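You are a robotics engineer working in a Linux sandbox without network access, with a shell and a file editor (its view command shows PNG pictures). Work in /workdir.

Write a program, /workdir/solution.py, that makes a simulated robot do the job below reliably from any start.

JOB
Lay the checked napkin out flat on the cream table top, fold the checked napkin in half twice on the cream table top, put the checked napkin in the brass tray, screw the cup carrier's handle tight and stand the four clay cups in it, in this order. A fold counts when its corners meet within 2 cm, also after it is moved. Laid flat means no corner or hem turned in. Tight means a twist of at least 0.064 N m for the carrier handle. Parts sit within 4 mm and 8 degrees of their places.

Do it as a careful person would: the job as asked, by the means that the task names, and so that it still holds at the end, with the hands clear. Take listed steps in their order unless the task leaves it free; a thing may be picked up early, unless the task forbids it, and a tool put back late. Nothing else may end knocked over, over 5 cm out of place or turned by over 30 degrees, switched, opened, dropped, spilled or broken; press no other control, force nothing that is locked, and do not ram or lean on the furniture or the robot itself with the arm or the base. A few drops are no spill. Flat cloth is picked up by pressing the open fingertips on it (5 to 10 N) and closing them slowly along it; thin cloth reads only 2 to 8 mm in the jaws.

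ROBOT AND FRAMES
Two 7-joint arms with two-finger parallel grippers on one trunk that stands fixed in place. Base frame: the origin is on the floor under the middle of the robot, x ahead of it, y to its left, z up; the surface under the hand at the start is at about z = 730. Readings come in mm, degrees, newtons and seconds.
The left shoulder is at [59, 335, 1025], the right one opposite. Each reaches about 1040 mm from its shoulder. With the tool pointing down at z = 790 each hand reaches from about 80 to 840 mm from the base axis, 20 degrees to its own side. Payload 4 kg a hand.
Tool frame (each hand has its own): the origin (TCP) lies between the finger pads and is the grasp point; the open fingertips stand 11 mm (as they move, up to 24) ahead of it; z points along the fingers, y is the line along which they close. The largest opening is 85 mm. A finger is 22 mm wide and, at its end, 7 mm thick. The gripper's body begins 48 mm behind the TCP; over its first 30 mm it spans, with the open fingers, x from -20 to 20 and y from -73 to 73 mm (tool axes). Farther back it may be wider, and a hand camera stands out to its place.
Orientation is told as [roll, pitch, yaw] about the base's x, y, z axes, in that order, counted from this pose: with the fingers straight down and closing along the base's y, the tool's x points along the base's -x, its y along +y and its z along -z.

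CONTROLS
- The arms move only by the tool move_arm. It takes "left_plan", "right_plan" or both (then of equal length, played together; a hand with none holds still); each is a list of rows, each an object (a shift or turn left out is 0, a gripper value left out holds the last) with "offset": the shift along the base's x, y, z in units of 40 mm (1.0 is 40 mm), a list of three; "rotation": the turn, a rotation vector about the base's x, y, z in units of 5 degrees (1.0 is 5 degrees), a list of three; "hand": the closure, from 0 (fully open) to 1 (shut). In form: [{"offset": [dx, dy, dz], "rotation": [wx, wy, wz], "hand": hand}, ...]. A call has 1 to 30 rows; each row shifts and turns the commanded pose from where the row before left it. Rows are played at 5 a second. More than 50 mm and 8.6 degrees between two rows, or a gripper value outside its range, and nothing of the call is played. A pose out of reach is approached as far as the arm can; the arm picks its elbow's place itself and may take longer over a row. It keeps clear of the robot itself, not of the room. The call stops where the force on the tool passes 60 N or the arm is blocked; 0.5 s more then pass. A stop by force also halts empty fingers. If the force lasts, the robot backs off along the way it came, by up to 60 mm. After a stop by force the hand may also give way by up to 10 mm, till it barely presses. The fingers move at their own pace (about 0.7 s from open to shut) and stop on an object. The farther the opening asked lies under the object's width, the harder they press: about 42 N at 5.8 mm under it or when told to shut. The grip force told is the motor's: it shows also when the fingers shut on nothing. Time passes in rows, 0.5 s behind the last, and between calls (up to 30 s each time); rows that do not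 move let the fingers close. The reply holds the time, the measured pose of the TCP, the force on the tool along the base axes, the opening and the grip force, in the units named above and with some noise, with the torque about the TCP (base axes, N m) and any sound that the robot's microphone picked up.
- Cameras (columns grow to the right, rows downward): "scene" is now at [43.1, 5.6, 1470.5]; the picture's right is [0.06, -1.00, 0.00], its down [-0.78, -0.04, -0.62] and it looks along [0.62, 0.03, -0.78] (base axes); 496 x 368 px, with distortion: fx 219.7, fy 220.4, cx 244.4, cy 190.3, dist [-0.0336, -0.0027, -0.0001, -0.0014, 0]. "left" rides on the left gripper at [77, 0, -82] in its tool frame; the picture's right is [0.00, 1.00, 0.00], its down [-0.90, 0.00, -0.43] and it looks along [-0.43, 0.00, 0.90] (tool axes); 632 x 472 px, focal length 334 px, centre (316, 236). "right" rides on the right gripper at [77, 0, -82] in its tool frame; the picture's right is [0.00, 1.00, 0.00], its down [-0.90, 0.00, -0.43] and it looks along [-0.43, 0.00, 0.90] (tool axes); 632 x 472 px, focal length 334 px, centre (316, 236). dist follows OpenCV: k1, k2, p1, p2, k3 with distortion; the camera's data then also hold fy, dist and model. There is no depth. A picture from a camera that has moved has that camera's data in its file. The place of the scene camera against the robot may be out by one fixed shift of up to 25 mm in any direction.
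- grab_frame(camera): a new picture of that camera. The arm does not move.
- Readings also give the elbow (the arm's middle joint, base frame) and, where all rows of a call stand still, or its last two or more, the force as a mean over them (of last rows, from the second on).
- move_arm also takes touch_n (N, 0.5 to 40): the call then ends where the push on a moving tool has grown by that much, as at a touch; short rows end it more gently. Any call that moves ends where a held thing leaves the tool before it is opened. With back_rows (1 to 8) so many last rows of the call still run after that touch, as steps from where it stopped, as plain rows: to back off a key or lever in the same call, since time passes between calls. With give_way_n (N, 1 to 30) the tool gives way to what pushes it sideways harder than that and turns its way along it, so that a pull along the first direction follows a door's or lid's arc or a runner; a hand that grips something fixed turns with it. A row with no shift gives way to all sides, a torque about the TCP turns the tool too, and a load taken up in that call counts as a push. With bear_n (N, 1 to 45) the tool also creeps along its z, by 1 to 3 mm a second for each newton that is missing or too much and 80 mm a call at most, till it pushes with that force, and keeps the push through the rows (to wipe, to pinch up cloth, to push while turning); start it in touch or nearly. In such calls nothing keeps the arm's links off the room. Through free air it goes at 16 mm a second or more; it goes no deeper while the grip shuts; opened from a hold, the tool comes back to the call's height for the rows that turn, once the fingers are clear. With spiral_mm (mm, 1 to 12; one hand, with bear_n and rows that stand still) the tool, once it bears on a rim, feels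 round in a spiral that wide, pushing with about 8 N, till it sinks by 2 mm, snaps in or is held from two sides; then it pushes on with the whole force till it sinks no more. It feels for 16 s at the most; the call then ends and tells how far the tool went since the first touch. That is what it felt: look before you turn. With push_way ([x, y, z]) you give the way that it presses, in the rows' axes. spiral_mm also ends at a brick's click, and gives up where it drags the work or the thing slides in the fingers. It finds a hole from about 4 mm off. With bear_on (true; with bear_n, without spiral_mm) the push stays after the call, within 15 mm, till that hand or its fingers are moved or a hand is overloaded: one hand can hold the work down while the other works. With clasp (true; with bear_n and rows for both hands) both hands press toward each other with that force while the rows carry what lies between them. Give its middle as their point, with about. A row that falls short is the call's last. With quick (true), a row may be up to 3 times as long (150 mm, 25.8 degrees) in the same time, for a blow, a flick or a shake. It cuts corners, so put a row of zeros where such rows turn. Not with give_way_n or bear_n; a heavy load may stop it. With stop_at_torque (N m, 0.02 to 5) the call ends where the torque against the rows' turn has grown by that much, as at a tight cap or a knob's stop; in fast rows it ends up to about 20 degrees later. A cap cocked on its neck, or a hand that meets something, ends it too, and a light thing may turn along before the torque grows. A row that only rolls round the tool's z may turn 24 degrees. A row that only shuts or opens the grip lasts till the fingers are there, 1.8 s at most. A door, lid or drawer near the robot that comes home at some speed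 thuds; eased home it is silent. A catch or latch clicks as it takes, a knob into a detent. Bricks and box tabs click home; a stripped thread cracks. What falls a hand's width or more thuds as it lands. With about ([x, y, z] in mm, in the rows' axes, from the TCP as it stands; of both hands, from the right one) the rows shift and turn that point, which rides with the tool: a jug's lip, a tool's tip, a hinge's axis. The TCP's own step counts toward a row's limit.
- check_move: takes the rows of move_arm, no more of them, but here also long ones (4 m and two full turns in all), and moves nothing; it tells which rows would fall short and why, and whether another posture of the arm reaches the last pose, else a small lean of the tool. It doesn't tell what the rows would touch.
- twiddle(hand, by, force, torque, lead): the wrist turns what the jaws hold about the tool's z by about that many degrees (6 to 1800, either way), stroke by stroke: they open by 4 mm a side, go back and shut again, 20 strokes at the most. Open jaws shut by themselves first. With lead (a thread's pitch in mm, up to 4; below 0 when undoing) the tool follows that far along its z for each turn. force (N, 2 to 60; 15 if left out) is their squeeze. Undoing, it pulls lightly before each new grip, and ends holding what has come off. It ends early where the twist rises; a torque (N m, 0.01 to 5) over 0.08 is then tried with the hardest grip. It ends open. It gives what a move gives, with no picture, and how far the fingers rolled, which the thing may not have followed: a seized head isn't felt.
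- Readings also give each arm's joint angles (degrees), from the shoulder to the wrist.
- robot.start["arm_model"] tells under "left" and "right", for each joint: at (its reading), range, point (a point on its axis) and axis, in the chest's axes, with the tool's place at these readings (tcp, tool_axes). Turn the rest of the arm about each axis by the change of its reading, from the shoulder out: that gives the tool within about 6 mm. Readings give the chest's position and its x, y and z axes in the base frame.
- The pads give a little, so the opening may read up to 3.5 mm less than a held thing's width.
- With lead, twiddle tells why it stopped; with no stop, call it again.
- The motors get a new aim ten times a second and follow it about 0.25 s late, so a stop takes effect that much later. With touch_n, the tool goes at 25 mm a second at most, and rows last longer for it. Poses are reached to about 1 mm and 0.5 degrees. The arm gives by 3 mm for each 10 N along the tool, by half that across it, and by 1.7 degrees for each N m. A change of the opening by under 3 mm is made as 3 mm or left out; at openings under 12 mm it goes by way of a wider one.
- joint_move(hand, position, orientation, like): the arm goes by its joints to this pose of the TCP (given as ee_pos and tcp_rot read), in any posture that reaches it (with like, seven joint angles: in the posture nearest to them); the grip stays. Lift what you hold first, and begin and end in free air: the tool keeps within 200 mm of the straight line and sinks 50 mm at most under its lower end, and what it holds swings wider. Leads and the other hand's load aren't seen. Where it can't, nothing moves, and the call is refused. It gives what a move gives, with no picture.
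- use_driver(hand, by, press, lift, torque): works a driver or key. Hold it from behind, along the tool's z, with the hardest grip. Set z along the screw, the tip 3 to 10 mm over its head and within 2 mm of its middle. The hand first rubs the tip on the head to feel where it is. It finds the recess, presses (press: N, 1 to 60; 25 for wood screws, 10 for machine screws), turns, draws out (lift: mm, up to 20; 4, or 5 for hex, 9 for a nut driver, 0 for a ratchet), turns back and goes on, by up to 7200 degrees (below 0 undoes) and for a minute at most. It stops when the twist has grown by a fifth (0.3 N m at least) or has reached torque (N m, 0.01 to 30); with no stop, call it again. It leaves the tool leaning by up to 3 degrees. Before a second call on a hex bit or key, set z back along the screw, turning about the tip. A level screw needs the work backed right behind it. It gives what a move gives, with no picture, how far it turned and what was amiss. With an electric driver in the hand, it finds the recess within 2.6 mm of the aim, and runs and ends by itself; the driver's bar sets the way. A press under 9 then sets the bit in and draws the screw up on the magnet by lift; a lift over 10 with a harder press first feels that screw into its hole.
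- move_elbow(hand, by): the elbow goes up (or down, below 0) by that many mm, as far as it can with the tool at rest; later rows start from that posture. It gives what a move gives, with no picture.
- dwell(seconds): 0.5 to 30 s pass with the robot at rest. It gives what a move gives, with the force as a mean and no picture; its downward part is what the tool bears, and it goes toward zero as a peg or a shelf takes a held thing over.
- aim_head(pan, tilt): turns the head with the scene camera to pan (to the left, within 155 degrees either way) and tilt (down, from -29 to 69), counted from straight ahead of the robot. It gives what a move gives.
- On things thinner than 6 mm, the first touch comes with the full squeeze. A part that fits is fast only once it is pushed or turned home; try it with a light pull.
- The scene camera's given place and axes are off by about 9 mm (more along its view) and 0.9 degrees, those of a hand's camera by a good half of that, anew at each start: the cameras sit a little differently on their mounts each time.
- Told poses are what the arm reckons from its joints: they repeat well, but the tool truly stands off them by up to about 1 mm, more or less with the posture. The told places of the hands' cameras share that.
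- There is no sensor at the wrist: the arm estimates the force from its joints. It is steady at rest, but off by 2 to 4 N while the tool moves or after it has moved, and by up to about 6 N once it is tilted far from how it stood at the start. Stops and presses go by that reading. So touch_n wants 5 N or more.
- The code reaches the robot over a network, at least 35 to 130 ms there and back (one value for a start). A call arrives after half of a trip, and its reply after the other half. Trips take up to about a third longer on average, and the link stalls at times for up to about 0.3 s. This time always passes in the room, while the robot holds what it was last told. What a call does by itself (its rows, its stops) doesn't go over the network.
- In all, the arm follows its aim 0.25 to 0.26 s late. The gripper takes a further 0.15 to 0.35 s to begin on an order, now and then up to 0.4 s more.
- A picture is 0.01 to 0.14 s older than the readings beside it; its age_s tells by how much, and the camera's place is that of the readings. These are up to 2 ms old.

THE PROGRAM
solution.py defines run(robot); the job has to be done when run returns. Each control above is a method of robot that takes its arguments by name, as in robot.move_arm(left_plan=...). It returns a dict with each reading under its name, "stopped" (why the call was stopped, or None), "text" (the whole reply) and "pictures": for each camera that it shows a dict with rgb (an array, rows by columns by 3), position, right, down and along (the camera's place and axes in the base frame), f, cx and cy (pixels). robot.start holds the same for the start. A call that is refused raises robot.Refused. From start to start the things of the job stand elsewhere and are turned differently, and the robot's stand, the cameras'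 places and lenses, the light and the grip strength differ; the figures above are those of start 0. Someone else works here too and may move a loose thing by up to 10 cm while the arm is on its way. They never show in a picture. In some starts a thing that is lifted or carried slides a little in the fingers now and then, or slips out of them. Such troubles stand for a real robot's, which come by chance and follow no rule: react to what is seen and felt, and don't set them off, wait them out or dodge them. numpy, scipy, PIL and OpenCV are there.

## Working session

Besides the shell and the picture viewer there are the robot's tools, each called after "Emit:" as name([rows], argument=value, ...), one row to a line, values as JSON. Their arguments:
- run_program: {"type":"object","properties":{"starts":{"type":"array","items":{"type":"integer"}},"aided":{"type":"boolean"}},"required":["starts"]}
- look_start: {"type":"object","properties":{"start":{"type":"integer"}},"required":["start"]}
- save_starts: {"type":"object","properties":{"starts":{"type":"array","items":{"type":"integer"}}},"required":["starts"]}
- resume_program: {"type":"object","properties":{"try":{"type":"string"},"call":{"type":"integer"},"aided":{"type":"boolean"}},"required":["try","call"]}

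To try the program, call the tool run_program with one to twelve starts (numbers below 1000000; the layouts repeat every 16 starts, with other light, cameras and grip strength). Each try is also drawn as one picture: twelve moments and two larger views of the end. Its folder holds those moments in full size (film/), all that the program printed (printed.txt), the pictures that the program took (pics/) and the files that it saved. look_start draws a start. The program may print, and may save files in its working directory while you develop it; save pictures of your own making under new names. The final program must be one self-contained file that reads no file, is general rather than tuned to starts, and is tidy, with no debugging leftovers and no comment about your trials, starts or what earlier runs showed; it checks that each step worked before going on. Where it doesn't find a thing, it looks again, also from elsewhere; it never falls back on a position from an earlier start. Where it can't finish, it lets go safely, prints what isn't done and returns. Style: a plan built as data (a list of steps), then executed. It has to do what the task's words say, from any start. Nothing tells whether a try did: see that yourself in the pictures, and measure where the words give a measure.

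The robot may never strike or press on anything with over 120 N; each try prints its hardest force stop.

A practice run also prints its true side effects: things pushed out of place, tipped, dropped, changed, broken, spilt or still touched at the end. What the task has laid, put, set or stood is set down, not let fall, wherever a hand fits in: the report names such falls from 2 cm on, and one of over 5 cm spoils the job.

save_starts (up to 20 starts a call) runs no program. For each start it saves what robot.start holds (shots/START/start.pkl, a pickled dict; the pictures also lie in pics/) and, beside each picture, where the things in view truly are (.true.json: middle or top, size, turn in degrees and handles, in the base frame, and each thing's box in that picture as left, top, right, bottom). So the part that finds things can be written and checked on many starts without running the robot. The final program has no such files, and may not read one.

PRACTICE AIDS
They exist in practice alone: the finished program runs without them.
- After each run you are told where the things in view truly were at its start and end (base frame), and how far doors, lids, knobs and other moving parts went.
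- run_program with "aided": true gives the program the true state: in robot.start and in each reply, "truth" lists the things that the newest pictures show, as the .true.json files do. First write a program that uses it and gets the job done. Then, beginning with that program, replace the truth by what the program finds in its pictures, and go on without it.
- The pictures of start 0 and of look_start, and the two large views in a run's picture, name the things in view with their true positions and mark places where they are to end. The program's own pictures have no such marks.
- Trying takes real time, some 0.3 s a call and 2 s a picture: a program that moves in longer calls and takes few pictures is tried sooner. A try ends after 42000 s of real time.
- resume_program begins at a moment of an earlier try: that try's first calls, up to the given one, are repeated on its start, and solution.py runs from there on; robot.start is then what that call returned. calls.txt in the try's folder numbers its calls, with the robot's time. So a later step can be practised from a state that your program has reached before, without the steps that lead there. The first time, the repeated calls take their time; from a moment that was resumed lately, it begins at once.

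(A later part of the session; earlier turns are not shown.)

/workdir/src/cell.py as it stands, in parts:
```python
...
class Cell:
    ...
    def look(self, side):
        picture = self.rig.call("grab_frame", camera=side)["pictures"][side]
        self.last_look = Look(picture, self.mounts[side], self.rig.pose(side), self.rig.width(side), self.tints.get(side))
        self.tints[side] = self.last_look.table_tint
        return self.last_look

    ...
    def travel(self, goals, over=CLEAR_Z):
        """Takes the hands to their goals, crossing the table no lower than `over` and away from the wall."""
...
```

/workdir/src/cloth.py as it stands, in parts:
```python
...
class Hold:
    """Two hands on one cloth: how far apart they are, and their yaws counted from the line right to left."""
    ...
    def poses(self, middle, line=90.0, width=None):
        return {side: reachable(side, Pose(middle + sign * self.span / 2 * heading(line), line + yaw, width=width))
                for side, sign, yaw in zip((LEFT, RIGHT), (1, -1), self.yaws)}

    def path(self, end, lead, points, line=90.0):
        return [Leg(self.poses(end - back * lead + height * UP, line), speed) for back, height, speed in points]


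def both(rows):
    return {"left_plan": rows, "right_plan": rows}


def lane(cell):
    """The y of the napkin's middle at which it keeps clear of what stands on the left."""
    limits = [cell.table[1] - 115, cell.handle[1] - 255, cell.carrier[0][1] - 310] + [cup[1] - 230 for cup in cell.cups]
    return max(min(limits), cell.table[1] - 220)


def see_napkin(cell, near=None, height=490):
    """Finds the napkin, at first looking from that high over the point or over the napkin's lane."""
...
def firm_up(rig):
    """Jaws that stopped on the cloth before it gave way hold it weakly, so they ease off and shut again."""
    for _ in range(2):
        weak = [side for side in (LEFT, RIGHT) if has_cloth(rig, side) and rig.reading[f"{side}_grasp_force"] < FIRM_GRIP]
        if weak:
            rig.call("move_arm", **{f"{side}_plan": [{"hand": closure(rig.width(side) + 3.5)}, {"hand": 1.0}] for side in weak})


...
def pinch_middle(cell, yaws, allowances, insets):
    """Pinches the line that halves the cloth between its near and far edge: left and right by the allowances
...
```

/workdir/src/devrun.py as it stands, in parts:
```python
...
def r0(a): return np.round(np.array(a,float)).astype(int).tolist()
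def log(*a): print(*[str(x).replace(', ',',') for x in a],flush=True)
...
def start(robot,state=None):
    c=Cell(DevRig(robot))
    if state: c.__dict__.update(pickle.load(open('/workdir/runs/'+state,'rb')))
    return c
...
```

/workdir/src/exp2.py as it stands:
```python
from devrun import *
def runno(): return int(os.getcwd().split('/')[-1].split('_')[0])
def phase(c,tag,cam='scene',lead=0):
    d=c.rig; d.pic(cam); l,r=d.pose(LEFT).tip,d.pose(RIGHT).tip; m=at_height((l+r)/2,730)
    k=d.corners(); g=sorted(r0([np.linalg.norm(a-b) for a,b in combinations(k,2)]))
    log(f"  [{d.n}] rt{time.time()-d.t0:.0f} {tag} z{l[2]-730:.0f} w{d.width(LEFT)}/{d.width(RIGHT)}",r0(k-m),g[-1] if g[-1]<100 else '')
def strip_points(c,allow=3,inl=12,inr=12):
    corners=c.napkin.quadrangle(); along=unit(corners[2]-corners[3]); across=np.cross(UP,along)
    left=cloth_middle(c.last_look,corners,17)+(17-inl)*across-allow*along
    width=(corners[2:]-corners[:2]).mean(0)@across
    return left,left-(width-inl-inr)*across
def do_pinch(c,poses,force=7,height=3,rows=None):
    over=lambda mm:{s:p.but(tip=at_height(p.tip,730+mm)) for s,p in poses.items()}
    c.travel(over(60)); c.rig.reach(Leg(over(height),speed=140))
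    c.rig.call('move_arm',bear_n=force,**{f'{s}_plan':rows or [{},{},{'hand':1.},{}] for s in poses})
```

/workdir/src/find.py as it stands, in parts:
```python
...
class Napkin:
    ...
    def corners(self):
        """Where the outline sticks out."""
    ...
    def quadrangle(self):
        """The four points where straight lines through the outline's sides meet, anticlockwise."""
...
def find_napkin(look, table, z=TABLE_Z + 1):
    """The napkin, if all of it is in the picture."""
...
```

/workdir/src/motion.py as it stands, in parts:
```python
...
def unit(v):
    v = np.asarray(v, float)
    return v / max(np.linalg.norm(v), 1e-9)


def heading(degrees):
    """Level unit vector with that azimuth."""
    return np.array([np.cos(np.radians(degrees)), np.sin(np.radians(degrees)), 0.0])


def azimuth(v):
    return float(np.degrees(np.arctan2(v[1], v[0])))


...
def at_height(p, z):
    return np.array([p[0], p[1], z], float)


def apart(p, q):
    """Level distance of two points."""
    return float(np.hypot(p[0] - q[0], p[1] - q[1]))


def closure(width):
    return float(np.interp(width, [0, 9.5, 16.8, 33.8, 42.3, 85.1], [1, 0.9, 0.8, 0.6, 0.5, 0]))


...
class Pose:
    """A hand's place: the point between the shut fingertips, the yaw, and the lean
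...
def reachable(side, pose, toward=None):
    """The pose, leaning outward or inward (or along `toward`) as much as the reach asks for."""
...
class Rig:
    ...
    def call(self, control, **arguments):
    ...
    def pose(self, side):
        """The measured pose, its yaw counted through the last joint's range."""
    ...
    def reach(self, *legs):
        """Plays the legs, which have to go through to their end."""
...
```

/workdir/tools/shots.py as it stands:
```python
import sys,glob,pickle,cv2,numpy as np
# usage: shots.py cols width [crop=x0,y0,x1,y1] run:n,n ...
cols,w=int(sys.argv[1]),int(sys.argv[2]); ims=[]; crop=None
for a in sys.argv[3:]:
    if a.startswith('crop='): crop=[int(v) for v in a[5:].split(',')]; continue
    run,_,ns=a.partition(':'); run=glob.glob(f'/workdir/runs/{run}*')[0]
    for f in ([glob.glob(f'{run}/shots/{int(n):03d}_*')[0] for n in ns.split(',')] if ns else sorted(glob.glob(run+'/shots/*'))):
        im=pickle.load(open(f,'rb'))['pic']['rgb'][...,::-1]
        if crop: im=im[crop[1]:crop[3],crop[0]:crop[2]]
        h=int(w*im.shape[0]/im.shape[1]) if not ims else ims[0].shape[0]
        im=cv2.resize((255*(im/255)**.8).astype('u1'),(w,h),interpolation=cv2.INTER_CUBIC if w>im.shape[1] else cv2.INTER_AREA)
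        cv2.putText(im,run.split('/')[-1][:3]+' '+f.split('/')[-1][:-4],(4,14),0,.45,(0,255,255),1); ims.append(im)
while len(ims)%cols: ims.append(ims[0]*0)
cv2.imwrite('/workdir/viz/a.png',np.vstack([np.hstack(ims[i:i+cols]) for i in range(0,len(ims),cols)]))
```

View /workdir/viz/a.png

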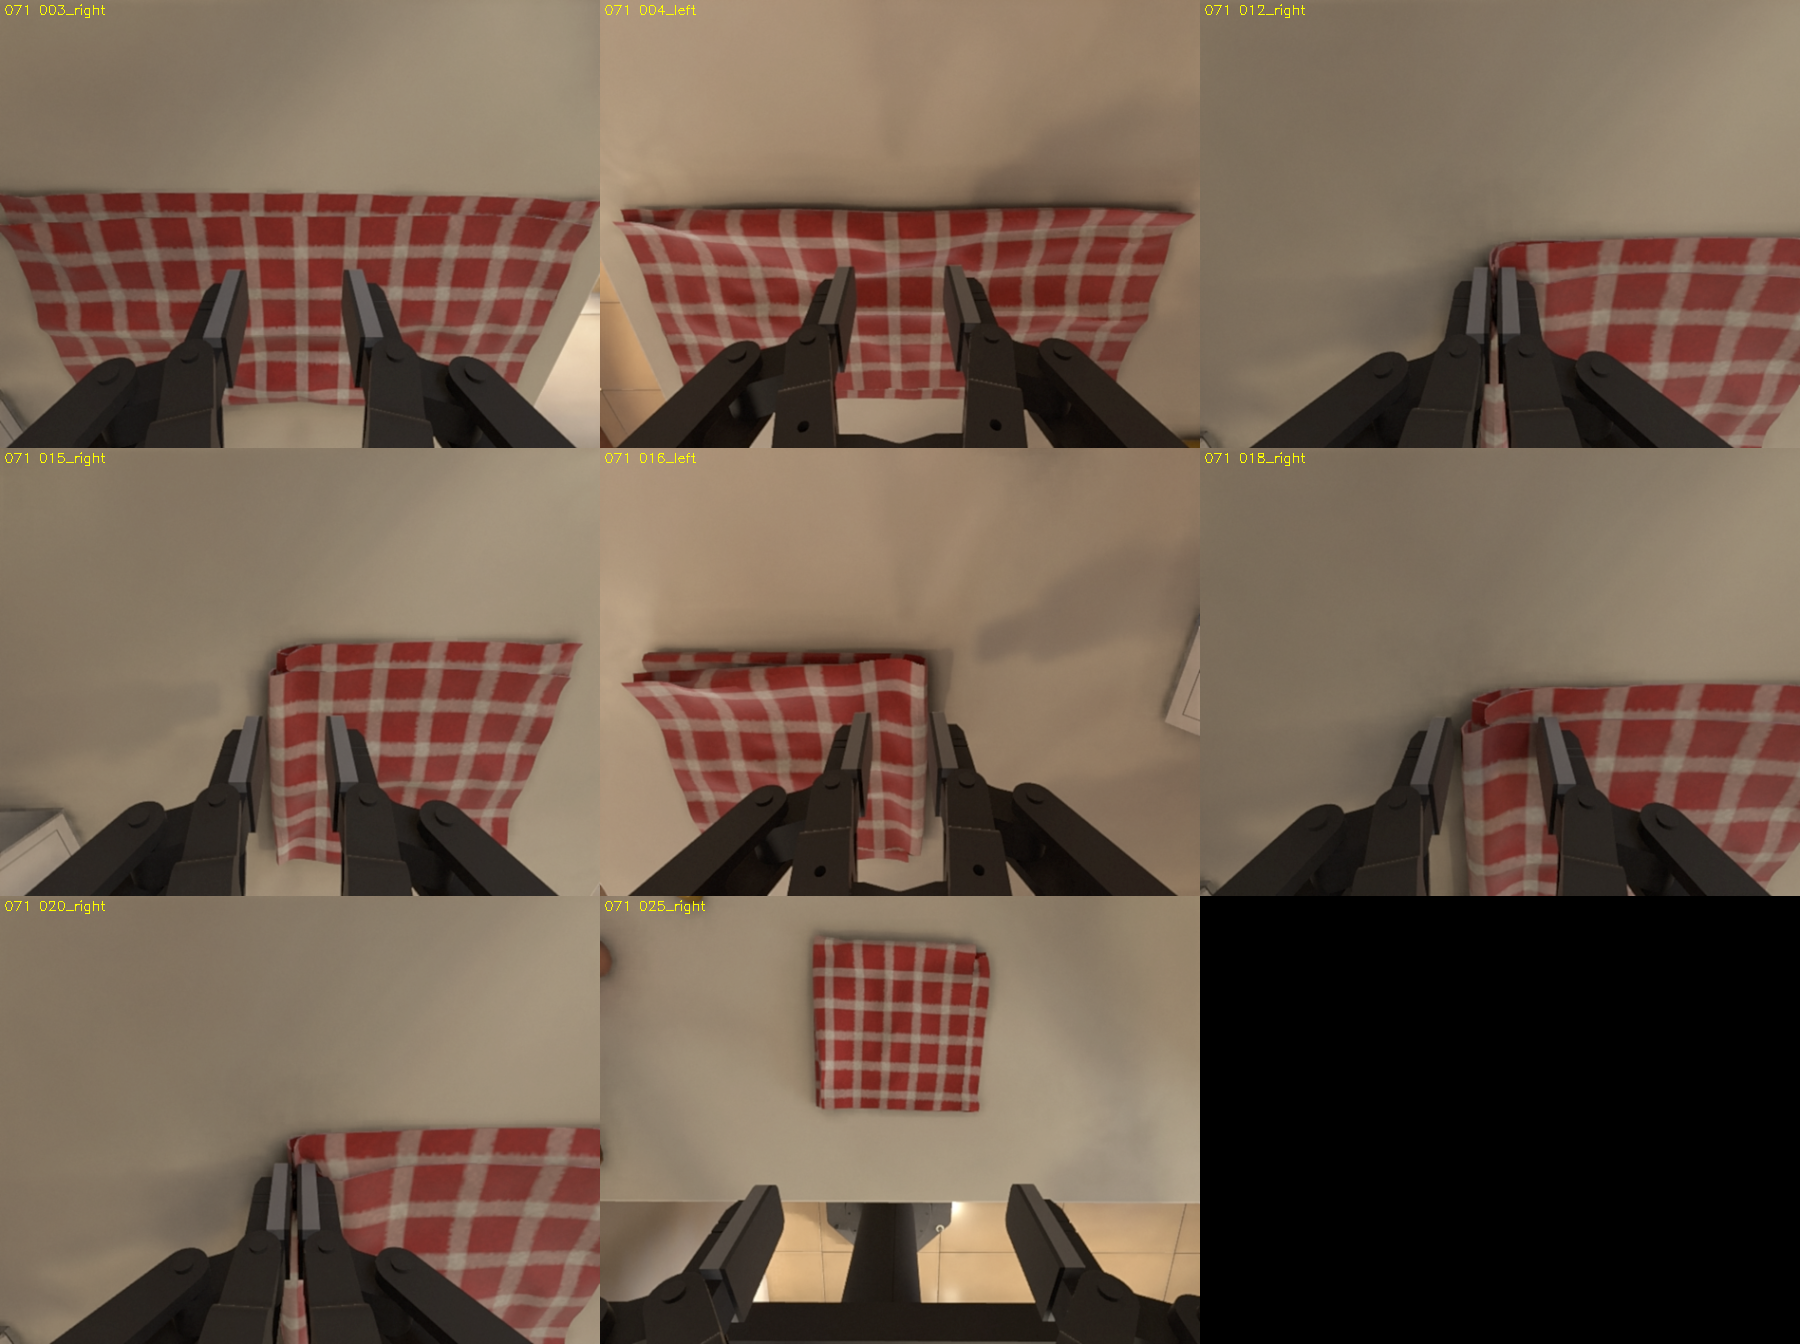

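```bash
cd /workdir
cat > solution.py <<'E'
import sys; sys.path.insert(0,'/workdir/src')
from devjob import *
from exp2 import phase,runno
def run(robot):
    c=start(robot,'066_start1/states/037.pkl'); d=c.rig; c.folds=1
    ins=(25,36)[runno()%2]; log('inset',ins,time.strftime('%H:%M:%S'))
    c.napkin=find_napkin(c.look(RIGHT),c.table,732)
    pinch_middle(c,(180,0),(0,.5),(9,ins)); phase(c,'pinched')
    end=at_height([c.table[0]-60,lane(c)+70],730); lead=heading(0)
    l,r=d.pose(LEFT).tip,d.pose(RIGHT).tip; hold=Hold(apart(l,r)-1,(180,0))
    def lay(end):
        l,r=d.pose(LEFT).tip,d.pose(RIGHT).tip
        d.reach(Leg(hold.poses(at_height((l+r)/2,890),azimuth(l-r)),speed=200))
        d.reach(*hold.path(end,lead,[(235,195,240),(235,165,100),(124,119,200),(45,30,200),(0,7,110)]))
    lay(end); phase(c,'laid',RIGHT)
    d.reach(Leg(hold.poses(end+7*UP,90,24),rows=2),Leg(hold.poses(end+7*UP),rows=2),Leg(hold.poses(end+55*UP)))
    phase(c,'released',RIGHT)
    hold=Hold(hold.span+ins-14,hold.yaws); end=end-[0,(ins-14)/2,0]
    d.reach(Leg(hold.poses(end+55*UP,90,34)),Leg(hold.poses(end+6*UP),speed=140)); d.pic(RIGHT)
    d.call('move_arm',**both([{'hand':1.0}])); firm_up(d); phase(c,'regripped',RIGHT); log(d.grips)
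    lay(end); 
    d.reach(Leg(hold.poses(end+7*UP,90,22),rows=2),Leg(hold.poses(end+7*UP),rows=2),*hold.path(end,lead,[(-18,8,50),(-21,60,240)]))
    see_napkin(c,end-[83,0,0],340); log(time.strftime('%H:%M:%S'))
E
```

```text
(no output)
```

Emit:
resume_program(try="066_start1", call=77, aided=true)

```text
start 1: the program ran to its end; ended at 197 s after 23 calls; force stops 0; side effects: none; picture: runs/072_start1/film.png
truly, at the start (base frame, mm): checked napkin middle [676.0, -50.0, 746.0], its own corners [[720.0, 58.0, 738.0], [650.0, -24.0, 730.0], [648.0, -169.0, 757.0], [760.0, -65.0, 732.0]], 19% lying open; cream table top top [670.0, 10.0, 730.0], turned -90.0 degrees; tea tray top [555.0, -289.0, 734.0], turned -81.0 degrees; cup carrier middle [465.0, 384.0, 753.0], turned 96.0 degrees; clay tea cup middle [615.0, 265.0, 762.0], turned -154.0 degrees; clay tea cup middle [611.0, 405.0, 762.0], turned 141.0 degrees; clay tea cup middle [710.0, 442.0, 762.0], turned -91.0 degrees; clay tea cup middle [715.0, 275.0, 762.0], turned -89.0 degrees; carrier handle middle [674.0, 161.0, 793.0], turned -57.0 degrees; brass tray middle [555.0, -289.0, 741.0], turned -81.0 degrees
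truly, at the end (base frame, mm): checked napkin middle [541.0, -35.0, 734.0], its own corners [[452.0, -102.0, 731.0], [451.0, -115.0, 732.0], [452.0, -119.0, 737.0], [469.0, -110.0, 740.0]], 26% lying open; cream table top top [670.0, 10.0, 730.0], turned -90.0 degrees; tea tray top [854.0, -335.0, 734.0], turned -90.0 degrees; cup carrier middle [465.0, 384.0, 753.0], turned 96.0 degrees; clay tea cup middle [615.0, 265.0, 762.0], turned -154.0 degrees; clay tea cup middle [611.0, 405.0, 762.0], turned 141.0 degrees; clay tea cup middle [710.0, 442.0, 762.0], turned -91.0 degrees; clay tea cup middle [715.0, 275.0, 762.0], turned -89.0 degrees; carrier handle middle [674.0, 161.0, 793.0], turned -57.0 degrees; carrier leaflet middle [863.0, 215.0, 863.0], turned -88.0 degrees
inset 25 20:56:21
   band9 -0.9
   band9 0.5
   band3 -4.8
   band9 0.5
   aim l[-1.0,-1.8] at[1.3,-1.4,2.7] r[-3.2,-1.5] at[2.4,0.7,2.1]
   pinch l[-125,-11] y270 l0  r[-124,-142] y90 l0  71.9:2.9,7,8/6.1,24,8 73.8:2.4,33,2/2.9,34,1
  [9] rt333 pinched z3 w2.4/2.9 [[151,-79,6],[150,-90,4],[-149,-91,4],[-141,-79,7]] 
  [12] rt499 laid z8 w2.4/2.9 [[-145,-78,1],[-149,-87,1],[-150,-93,5],[-141,-82,9]] 16
  [14] rt544 released z55 w24.3/24.8 [[-144,-78,1],[-148,-86,1],[-149,-92,6],[-141,-82,10]] 17
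  [18] rt633 regripped z9 w1.9/1.9 [[-146,-73,1],[-150,-82,1],[-152,-87,6],[-141,-76,10]] 16
['84.9:1.9,34,4/1.9,34,0']
21:10:17
```

Emit:
resume_program(try="066_start1", call=77, aided=true)

```text
start 1: the program ran to its end; ended at 198 s after 23 calls; force stops 0; side effects: none; picture: runs/073_start1/film.png
truly, at the start (base frame, mm): checked napkin middle [676.0, -50.0, 746.0], its own corners [[720.0, 58.0, 738.0], [650.0, -24.0, 730.0], [648.0, -169.0, 757.0], [760.0, -65.0, 732.0]], 19% lying open; cream table top top [670.0, 10.0, 730.0], turned -90.0 degrees; tea tray top [555.0, -289.0, 734.0], turned -81.0 degrees; cup carrier middle [465.0, 384.0, 753.0], turned 96.0 degrees; clay tea cup middle [615.0, 265.0, 762.0], turned -154.0 degrees; clay tea cup middle [611.0, 405.0, 762.0], turned 141.0 degrees; clay tea cup middle [710.0, 442.0, 762.0], turned -91.0 degrees; clay tea cup middle [715.0, 275.0, 762.0], turned -89.0 degrees; carrier handle middle [674.0, 161.0, 793.0], turned -57.0 degrees; brass tray middle [555.0, -289.0, 741.0], turned -81.0 degrees
truly, at the end (base frame, mm): checked napkin middle [540.0, -45.0, 734.0], its own corners [[459.0, -128.0, 731.0], [461.0, -142.0, 733.0], [454.0, -123.0, 737.0], [462.0, -109.0, 741.0]], 27% lying open; cream table top top [670.0, 10.0, 730.0], turned -90.0 degrees; tea tray top [854.0, -335.0, 734.0], turned -90.0 degrees; cup carrier middle [465.0, 384.0, 753.0], turned 96.0 degrees; clay tea cup middle [615.0, 265.0, 762.0], turned -154.0 degrees; clay tea cup middle [611.0, 405.0, 762.0], turned 141.0 degrees; clay tea cup middle [710.0, 442.0, 762.0], turned -91.0 degrees; clay tea cup middle [715.0, 275.0, 762.0], turned -89.0 degrees; carrier handle middle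 [674.0, 161.0, 793.0], turned -57.0 degrees; carrier leaflet middle [863.0, 215.0, 863.0], turned -88.0 degrees
inset 36 21:11:51
   band9 -0.7
   band9 0.7
   band3 -4.6
   band9 0.3
   aim l[-1.2,-1.4] at[0.2,-1.9,2.3] r[-2.9,-1.1] at[2.9,1.5,2.1]
   pinch l[-125,-11] y270 l0  r[-124,-131] y90 l0  71.9:2.9,10,10/2.9,9,8 73.7:2.4,33,3/2.4,34,1
  [9] rt268 pinched z2 w2.4/2.4 [[153,-80,5],[151,-93,4],[-155,-89,4],[-146,-76,7]] 
  [12] rt409 laid z7 w2.4/2.4 [[-142,-85,1],[-145,-95,1],[-158,-85,6],[-150,-68,9]] 29
  [14] rt429 released z53 w24.3/24.3 [[-142,-85,1],[-146,-95,1],[-159,-84,6],[-151,-68,9]] 29
  [18] rt465 regripped z9 w1.6/1.9 [[-144,-74,1],[-148,-84,1],[-159,-75,5],[-151,-60,9]] 25
['85.3:1.6,34,1/1.9,34,-1']
21:22:13
```

```bash
cd /workdir; cat runs/072*/printed.txt runs/073*/printed.txt
```

```text
inset 25 20:56:21
   band9 -0.9
   band9 0.5
   band3 -4.8
   band9 0.5
   aim l[-1.0,-1.8] at[1.3,-1.4,2.7] r[-3.2,-1.5] at[2.4,0.7,2.1]
   pinch l[-125,-11] y270 l0  r[-124,-142] y90 l0  71.9:2.9,7,8/6.1,24,8 73.8:2.4,33,2/2.9,34,1
  [9] rt333 pinched z3 w2.4/2.9 [[151,-79,6],[150,-90,4],[-149,-91,4],[-141,-79,7]] 
  [12] rt499 laid z8 w2.4/2.9 [[-145,-78,1],[-149,-87,1],[-150,-93,5],[-141,-82,9]] 16
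  [14] rt544 released z55 w24.3/24.8 [[-144,-78,1],[-148,-86,1],[-149,-92,6],[-141,-82,10]] 17
  [18] rt633 regripped z9 w1.9/1.9 [[-146,-73,1],[-150,-82,1],[-152,-87,6],[-141,-76,10]] 16
['84.9:1.9,34,4/1.9,34,0']
21:10:17
inset 36 21:11:51
   band9 -0.7
   band9 0.7
   band3 -4.6
   band9 0.3
   aim l[-1.2,-1.4] at[0.2,-1.9,2.3] r[-2.9,-1.1] at[2.9,1.5,2.1]
   pinch l[-125,-11] y270 l0  r[-124,-131] y90 l0  71.9:2.9,10,10/2.9,9,8 73.7:2.4,33,3/2.4,34,1
  [9] rt268 pinched z2 w2.4/2.4 [[153,-80,5],[151,-93,4],[-155,-89,4],[-146,-76,7]] 
  [12] rt409 laid z7 w2.4/2.4 [[-142,-85,1],[-145,-95,1],[-158,-85,6],[-150,-68,9]] 29
  [14] rt429 released z53 w24.3/24.3 [[-142,-85,1],[-146,-95,1],[-159,-84,6],[-151,-68,9]] 29
  [18] rt465 regripped z9 w1.6/1.9 [[-144,-74,1],[-148,-84,1],[-159,-75,5],[-151,-60,9]] 25
['85.3:1.6,34,1/1.9,34,-1']
21:22:13
```

```bash
cd /workdir
ls runs/047_start1/states | tr '\n' ' '
cat > solution.py <<'E'
import sys; sys.path.insert(0,'/workdir/src')
from devjob import *
from exp2 import phase,runno
def run(robot):
    c=start(robot,'047_start1/states/052.pkl'); d=c.rig; c.folds=1
    c.napkin=find_napkin(c.look(RIGHT),c.table,732); q=c.napkin.quadrangle()
    hem=(q[0]+q[1])/2; cre=(q[2]+q[3])/2; inw=unit(cre-hem); az=azimuth(inw)
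    def P(side,p,z,w,yaw): return {side:reachable(side,Pose(at_height(p,730+z),yaw,width=w))}
    def show(tag):
        c.travel(P(RIGHT,hem+10*inw,60,60,az),over=790); c.look(RIGHT); log(tag,d.n,f'rt{time.time()-d.t0:.0f}',r0(d.corners()-hem),d.grips); d.grips=[]
    def one(rows,**k): d.call('move_arm',right_plan=rows,**k)
    show('before')
    p=hem+20*inw
    c.travel(P(RIGHT,p,40,30,az+90),over=770); d.reach(Leg(P(RIGHT,p,3,30,az+90),speed=140)); one([{}]*4,bear_n=7); one([{'hand':1.}]); firm_up(d); c.look(RIGHT)
    one([{},{'hand':closure(30)},{},{}],bear_n=4); d.reach(Leg(P(RIGHT,p,40,30,az+90)))
    show('pinch30+unpinch')
    p=hem+22*inw
    c.travel(P(RIGHT,p,40,20,az+90),over=770); d.reach(Leg(P(RIGHT,p,3,20,az+90),speed=140)); one([{}]*4,bear_n=4); one([{'hand':1.}]); firm_up(d)
    d.reach(Leg(P(RIGHT,p,14,None,az+90),speed=60)); c.look(RIGHT)
    d.reach(Leg(P(RIGHT,p+6*inw,4,None,az+90),speed=60)); one([{},{'hand':closure(20)},{},{}],bear_n=4); d.reach(Leg(P(RIGHT,p,40,20,az+90)))
    show('pinch20+lift')
E
```

```text
000.pkl 006.pkl 012.pkl 014.pkl 027.pkl 040.pkl 052.pkl 063.pkl 
```

Emit:
resume_program(try="047_start1", call=52, aided=true)

```text
start 1: the program ran to its end; ended at 159 s after 24 calls; force stops 0; side effects: none; picture: runs/074_start1/film.png
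truly, at the start (base frame, mm): checked napkin middle [676.0, -50.0, 746.0], its own corners [[720.0, 58.0, 738.0], [650.0, -24.0, 730.0], [648.0, -169.0, 757.0], [760.0, -65.0, 732.0]], 19% lying open; cream table top top [670.0, 10.0, 730.0], turned -90.0 degrees; tea tray top [555.0, -289.0, 734.0], turned -81.0 degrees; cup carrier middle [465.0, 384.0, 753.0], turned 96.0 degrees; clay tea cup middle [615.0, 265.0, 762.0], turned -154.0 degrees; clay tea cup middle [611.0, 405.0, 762.0], turned 141.0 degrees; clay tea cup middle [710.0, 442.0, 762.0], turned -91.0 degrees; clay tea cup middle [715.0, 275.0, 762.0], turned -89.0 degrees; carrier handle middle [674.0, 161.0, 793.0], turned -57.0 degrees; brass tray middle [555.0, -289.0, 741.0], turned -81.0 degrees
truly, at the end (base frame, mm): checked napkin middle [549.0, -79.0, 733.0], its own corners [[717.0, -161.0, 737.0], [709.0, -159.0, 733.0], [381.0, -156.0, 734.0], [393.0, -162.0, 738.0]], 48% lying open; cream table top top [670.0, 10.0, 730.0], turned -90.0 degrees; tea tray top [854.0, -335.0, 734.0], turned -90.0 degrees; cup carrier middle [465.0, 384.0, 753.0], turned 96.0 degrees; clay tea cup middle [615.0, 265.0, 762.0], turned -154.0 degrees; clay tea cup middle [611.0, 405.0, 762.0], turned 141.0 degrees; clay tea cup middle [710.0, 442.0, 762.0], turned -91.0 degrees; clay tea cup middle [715.0, 275.0, 762.0], turned -89.0 degrees; carrier handle middle [674.0, 161.0, 793.0], turned -57.0 degrees; brass tray middle [854.0, -335.0, 741.0], turned -90.0 degrees; carrier leaflet middle [863.0, 215.0, 863.0], turned -88.0 degrees
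truly, parts that move: microwave turntable turns from 0 (shut) to 90 (open) degrees: 0 at the start, 0 to 0 on the way, 0 at the end; microwave door turns from 0 (shut) to 100 (open) degrees: 0 at the start, 0 to 0 on the way, 0 at the end
before 3 rt14 [[172,2,7],[162,1,2],[-171,9,4],[-162,5,9]] []
pinch30+unpinch 13 rt161 [[171,-5,8],[161,-5,3],[-166,-1,4],[-156,-5,9]] ['37.3:85.1,0,-0/6.7,22,8','38.7:85.1,0,-0/6.1,35,0']
pinch20+lift 24 rt272 [[170,-7,7],[162,-5,3],[-166,-2,4],[-154,-8,8]] ['51.4:85.1,0,-1/1.6,34,5']
```

```bash
cd /workdir; cat runs/074*/printed.txt; python3 tools/shots.py 3 600 074
```

```text
before 3 rt14 [[172,2,7],[162,1,2],[-171,9,4],[-162,5,9]] []
pinch30+unpinch 13 rt161 [[171,-5,8],[161,-5,3],[-166,-1,4],[-156,-5,9]] ['37.3:85.1,0,-0/6.7,22,8','38.7:85.1,0,-0/6.1,35,0']
pinch20+lift 24 rt272 [[170,-7,7],[162,-5,3],[-166,-2,4],[-154,-8,8]] ['51.4:85.1,0,-1/1.6,34,5']
```

View /workdir/viz/a.png

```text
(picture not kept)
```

```bash
cd /workdir
cat > solution.py <<'E'
import sys; sys.path.insert(0,'/workdir/src')
from devjob import *
from exp2 import phase,runno
def run(robot):
    c=start(robot,'047_start1/states/052.pkl'); d=c.rig; c.folds=1
    c.napkin=find_napkin(c.look(RIGHT),c.table,732); q=c.napkin.quadrangle(); first=c.last_look
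    hem=(q[0]+q[1])/2; cre=(q[2]+q[3])/2; inw=unit(cre-hem); az=azimuth(inw)
    def P(side,p,z,w,yaw): return {side:reachable(side,Pose(at_height(p,730+z),yaw,width=w))}
    def one(rows,**k): d.call('move_arm',right_plan=rows,**k)
    p=hem+24*inw
    c.travel(P(RIGHT,p,40,20,az+90)); d.reach(Leg(P(RIGHT,p,3,20,az+90),speed=140)); one([{}]*4,bear_n=4); one([{'hand':1.}]); firm_up(d)
    d.reach(Leg(P(RIGHT,p,16,None,az+90),speed=60),Leg(P(RIGHT,p+12*inw,6,None,az+90),speed=60),Leg(P(RIGHT,p+12*inw,6,14,az+90),rows=2),Leg(P(RIGHT,p+12*inw,6,14,az+90),rows=2),Leg(P(RIGHT,p+12*inw,40,14,az+90)))
    log(d.grips,r0(d.corners()-hem)); d.grips=[]
    see_napkin(c,c.napkin.middle)
    pinch_middle(c,(180,0),(0,-1),(9,5)); phase(c,'pinched',RIGHT)
    end=at_height([c.table[0]-60,lane(c)+70],730); lead=heading(0)
    l,r=d.pose(LEFT).tip,d.pose(RIGHT).tip; hold=Hold(apart(l,r)-1,(180,0))
    d.reach(Leg(hold.poses(at_height((l+r)/2,890),azimuth(l-r)),speed=200))
    d.reach(*hold.path(end,lead,[(235,195,240),(235,165,100),(124,119,200),(45,30,200),(0,7,110)]))
    phase(c,'laid',RIGHT)
    d.reach(Leg(hold.poses(end+7*UP,90,24),rows=2),Leg(hold.poses(end+7*UP),rows=2),Leg(hold.poses(end+55*UP)))
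    phase(c,'released',RIGHT); see_napkin(c,end-[83,0,0],340)
E
```

```text
(no output)
```

Emit:
resume_program(try="047_start1", call=52, aided=true)

```text
start 1: the program ran to its end; ended at 169 s after 24 calls; force stops 0; side effects: none; picture: runs/075_start1/film.png
truly, at the start (base frame, mm): checked napkin middle [676.0, -50.0, 746.0], its own corners [[720.0, 58.0, 738.0], [650.0, -24.0, 730.0], [648.0, -169.0, 757.0], [760.0, -65.0, 732.0]], 19% lying open; cream table top top [670.0, 10.0, 730.0], turned -90.0 degrees; tea tray top [555.0, -289.0, 734.0], turned -81.0 degrees; cup carrier middle [465.0, 384.0, 753.0], turned 96.0 degrees; clay tea cup middle [615.0, 265.0, 762.0], turned -154.0 degrees; clay tea cup middle [611.0, 405.0, 762.0], turned 141.0 degrees; clay tea cup middle [710.0, 442.0, 762.0], turned -91.0 degrees; clay tea cup middle [715.0, 275.0, 762.0], turned -89.0 degrees; carrier handle middle [674.0, 161.0, 793.0], turned -57.0 degrees; brass tray middle [555.0, -289.0, 741.0], turned -81.0 degrees
truly, at the end (base frame, mm): checked napkin middle [543.0, -31.0, 735.0], its own corners [[469.0, -121.0, 731.0], [464.0, -109.0, 731.0], [452.0, -103.0, 736.0], [469.0, -115.0, 739.0]], 25% lying open; cream table top top [670.0, 10.0, 730.0], turned -90.0 degrees; tea tray top [854.0, -335.0, 734.0], turned -90.0 degrees; cup carrier middle [465.0, 384.0, 753.0], turned 96.0 degrees; clay tea cup middle [615.0, 265.0, 762.0], turned -154.0 degrees; clay tea cup middle [611.0, 405.0, 762.0], turned 141.0 degrees; clay tea cup middle [710.0, 442.0, 762.0], turned -91.0 degrees; clay tea cup middle [715.0, 275.0, 762.0], turned -89.0 degrees; carrier handle middle [674.0, 161.0, 793.0], turned -57.0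 degrees; carrier leaflet middle [863.0, 215.0, 863.0], turned -88.0 degrees
['36.8:85.1,0,0/1.9,5,5','38.3:85.1,0,0/1.6,34,4'] [[167,-5,7],[161,1,3],[-169,7,4],[-156,-2,7]]
   band9 -0.4
   band9 -0.6
   band3 -1.1
   band9 0.6
   aim l[-0.7,-5.0] at[0.3,-0.8,2.5] r[-3.5,5.8] at[1.4,1.7,2.6]
   pinch l[-122,-15] y271 l0  r[-118,-158] y91 l0  56.7:2.4,8,7/2.9,10,8 58.5:1.9,34,1/2.4,34,0
  [17] rt368 pinched z3 w1.9/2.4 [[151,-80,5],[146,-75,3],[-156,-70,4],[-140,-79,7]] 
  [20] rt452 laid z7 w1.9/2.4 [[-142,-85,1],[-147,-73,1],[-159,-67,6],[-141,-79,9]] 25
  [22] rt477 released z54 w24.0/24.3 [[-140,-85,1],[-145,-73,1],[-157,-67,6],[-140,-79,9]] 25
```

```bash
cd /workdir; ls runs | tail -1; python3 tools/shots.py 4 450 $(ls runs | tail -1 | cut -c1-3)
```

```text
075_start1
```

View /workdir/viz/a.png

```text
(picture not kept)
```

```bash
cd /workdir
for r in 027 028 041 043 047 056 057 058 059 062 066; do for d in runs/${r}_*; do echo == $d; grep -E -B2 -A1 'pinch l.*y2[67][0-9] l0 +r.*y2[67][0-9] ' $d/printed.txt | grep -E 'aim|pinch' | cut -c1-190; done; done; echo; cat runs/063*/printed.txt | cut -c1-200; cat src/exp5.py
```

```text
== runs/027_start0
== runs/027_start4
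== runs/028_start0
== runs/028_start5
== runs/041_start119
== runs/041_start16
== runs/043_start16
== runs/047_start1
   pinch l[-130,40] y270 l0  r[-130,-265] y270 l0  10.7:3.5,4,8/3.5,4,9 13.3:1.9,34,0/1.9,32,-0
== runs/056_start1
   aim l[4.9,2.9] at[1.3,-0.7,1.9] r[4.5,0.1] at[1.5,0.4,1.6]
   pinch l[-132,39] y270 l0  r[-131,-264] y270 l0  10.9:6.7,14,10/1.6,34,7
== runs/057_start130
   aim l[5.6,0.6] at[0.9,-0.6,1.4] r[5.2,-3.8] at[2.0,1.5,2.0]
   pinch l[-114,35] y271 l0  r[-108,-274] y271 l0  41.3:1.6,28,8/1.6,28,7
   aim l[5.3,1.6] at[1.8,-0.5,1.7] r[4.9,-4.8] at[1.1,-0.2,2.0]
   pinch l[-110,34] y270 l0  r[-112,-272] y270 l0  92.8:2.4,4,7/1.6,27,9 94.9:1.6,28,1/1.6,28,9
== runs/057_start139
== runs/058_start1
   aim l[8.6,3.3] at[1.0,-1.5,2.0] r[7.4,0.5] at[1.3,0.0,1.6]
   pinch l[-132,39] y270 l0  r[-131,-264] y270 l0  6.8:1.9,33,9/1.9,34,8
== runs/059_start1
== runs/062_start1
   aim l[-0.9,3.2] at[0.1,-0.6,2.2] r[7.6,0.6] at[1.4,0.2,1.4]
   pinch l[-132,39] y270 l0  r[-131,-264] y270 l0  10.1:6.1,14,8/1.9,34,7
== runs/066_start1
   aim l[6.7,2.9] at[0.3,-0.4,2.0] r[6.1,0.1] at[2.0,0.8,1.4]
   pinch l[-132,40] y271 l0  r[-126,-268] y271 l0  43.5:1.9,8,8/1.9,34,9 45.2:1.9,34,0/1.9,34,9

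[4,9] u0 op27 aim[-0.8,-0.5] 6.0:1.9,25,8/1.6,34,6 L [-9,15] R [-11,11] rt40
[14,19] u-50.4 op44 aim[-0.1,-0.7] 18.1:1.9,34,12/7.2,11,12 L [-3,24] R [-13,19] rt102
[24,29] u50.4 op27 aim[-0.4,0.0] 30.1:1.9,7,8/1.6,34,7 L [-11,0] R [-10,0] rt173
[34,39] u-100.8 op44 aim[-0.6,0.0] 42.2:2.9,9,10/1.9,29,12 L [-1,23] R [-1,27] rt238
[44,49] u100.8 op38 aim[-0.1,-0.6] 55.3:1.9,28,10/1.9,13,7 L [-18,0] R [-18,3] rt303
[54,59] u-25.2 op38 aim[0.3,-0.6] 68.9:1.9,10,9/2.9,6,10 L [-3,14] R [-2,11] rt385
[64,69] u25.2 op27 aim[-1.3,-1.0] 80.6:1.6,34,8/7.7,9,7 L [1,3] R [1,0] rt468
[74,79] u-75.6 op44 aim[-0.8,-0.1] 92.7:2.4,33,11/3.5,8,12 L [1,22] R [0,21] rt573
[84,89] u75.6 op38 aim[0.4,-0.7] 4.8:2.4,7,9/1.9,31,8 L [-15,0] R [-16,0] rt685
from devjob import *
def rounds(c,trials,inset=10,force=7):
    rig=c.rig; c.napkin=find_napkin(c.look(RIGHT),c.table,732); q=c.napkin.quadrangle(); look0=c.last_look
    beyond=wider_margin(look0,q)*STRIPE_OFF_MIDDLE; ends=[cloth_middle(look0,q,i) for i in(17,-17)]
    across=unit(ends[0]-ends[1]); ahead=np.cross(across,UP)
    for u,op,dl,dr in trials:
        hold=Hold(apart(*ends)+34-2*inset,(180,0)); poses=hold.poses((ends[0]+ends[1])/2+u*ahead,azimuth(across),op)
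        over=lambda mm:{s:p.but(tip=at_height(p.tip,730+mm)) for s,p in poses.items()}
        c.travel(over(40),over=760)
        for s,out,d in((LEFT,across,dl),(RIGHT,-across,dr)):
            look=c.look(s); e=find_edge(look,poses[s].tip-7*out,out)[0]; k=round((u+beyond)/STRIPE_PERIOD)*STRIPE_PERIOD-beyond
            m=to_stripe(look,e-19*out+(k-u)*ahead,ahead,9); poses[s]=poses[s].but(tip=e+(m+d-1)*ahead-inset*out)
        n=rig.n; rig.reach(Leg(over(20),speed=140),Leg(over(3),speed=140)); rig.call('move_arm',bear_n=force,**{f'{s}_plan':[{}]*4 for s in poses})
        at=[round(float((rig.pose(s).tip-poses[s].tip)@ahead)+d-1,1) for s,d in((LEFT,dl),(RIGHT,dr))]; k0=rig.corners()
        rig.call('move_arm',**{f'{s}_plan':[{'hand':1.}] for s in poses}); c.look(LEFT); c.look(RIGHT); k=(rig.corners()-k0)@ahead
        log(f'[{n},{rig.n}] u{u} op{op} aim{at}',*rig.grips,'L',r0(k[[0,1]]),'R',r0(k[[3,2]]),f'rt{time.time()-rig.t0:.0f}'); rig.grips=[]
        rig.call('move_arm',bear_n=5,**{f'{s}_plan':[{},{'hand':closure(op)},{}] for s in poses}); rig.move(Leg(over(45)))
```

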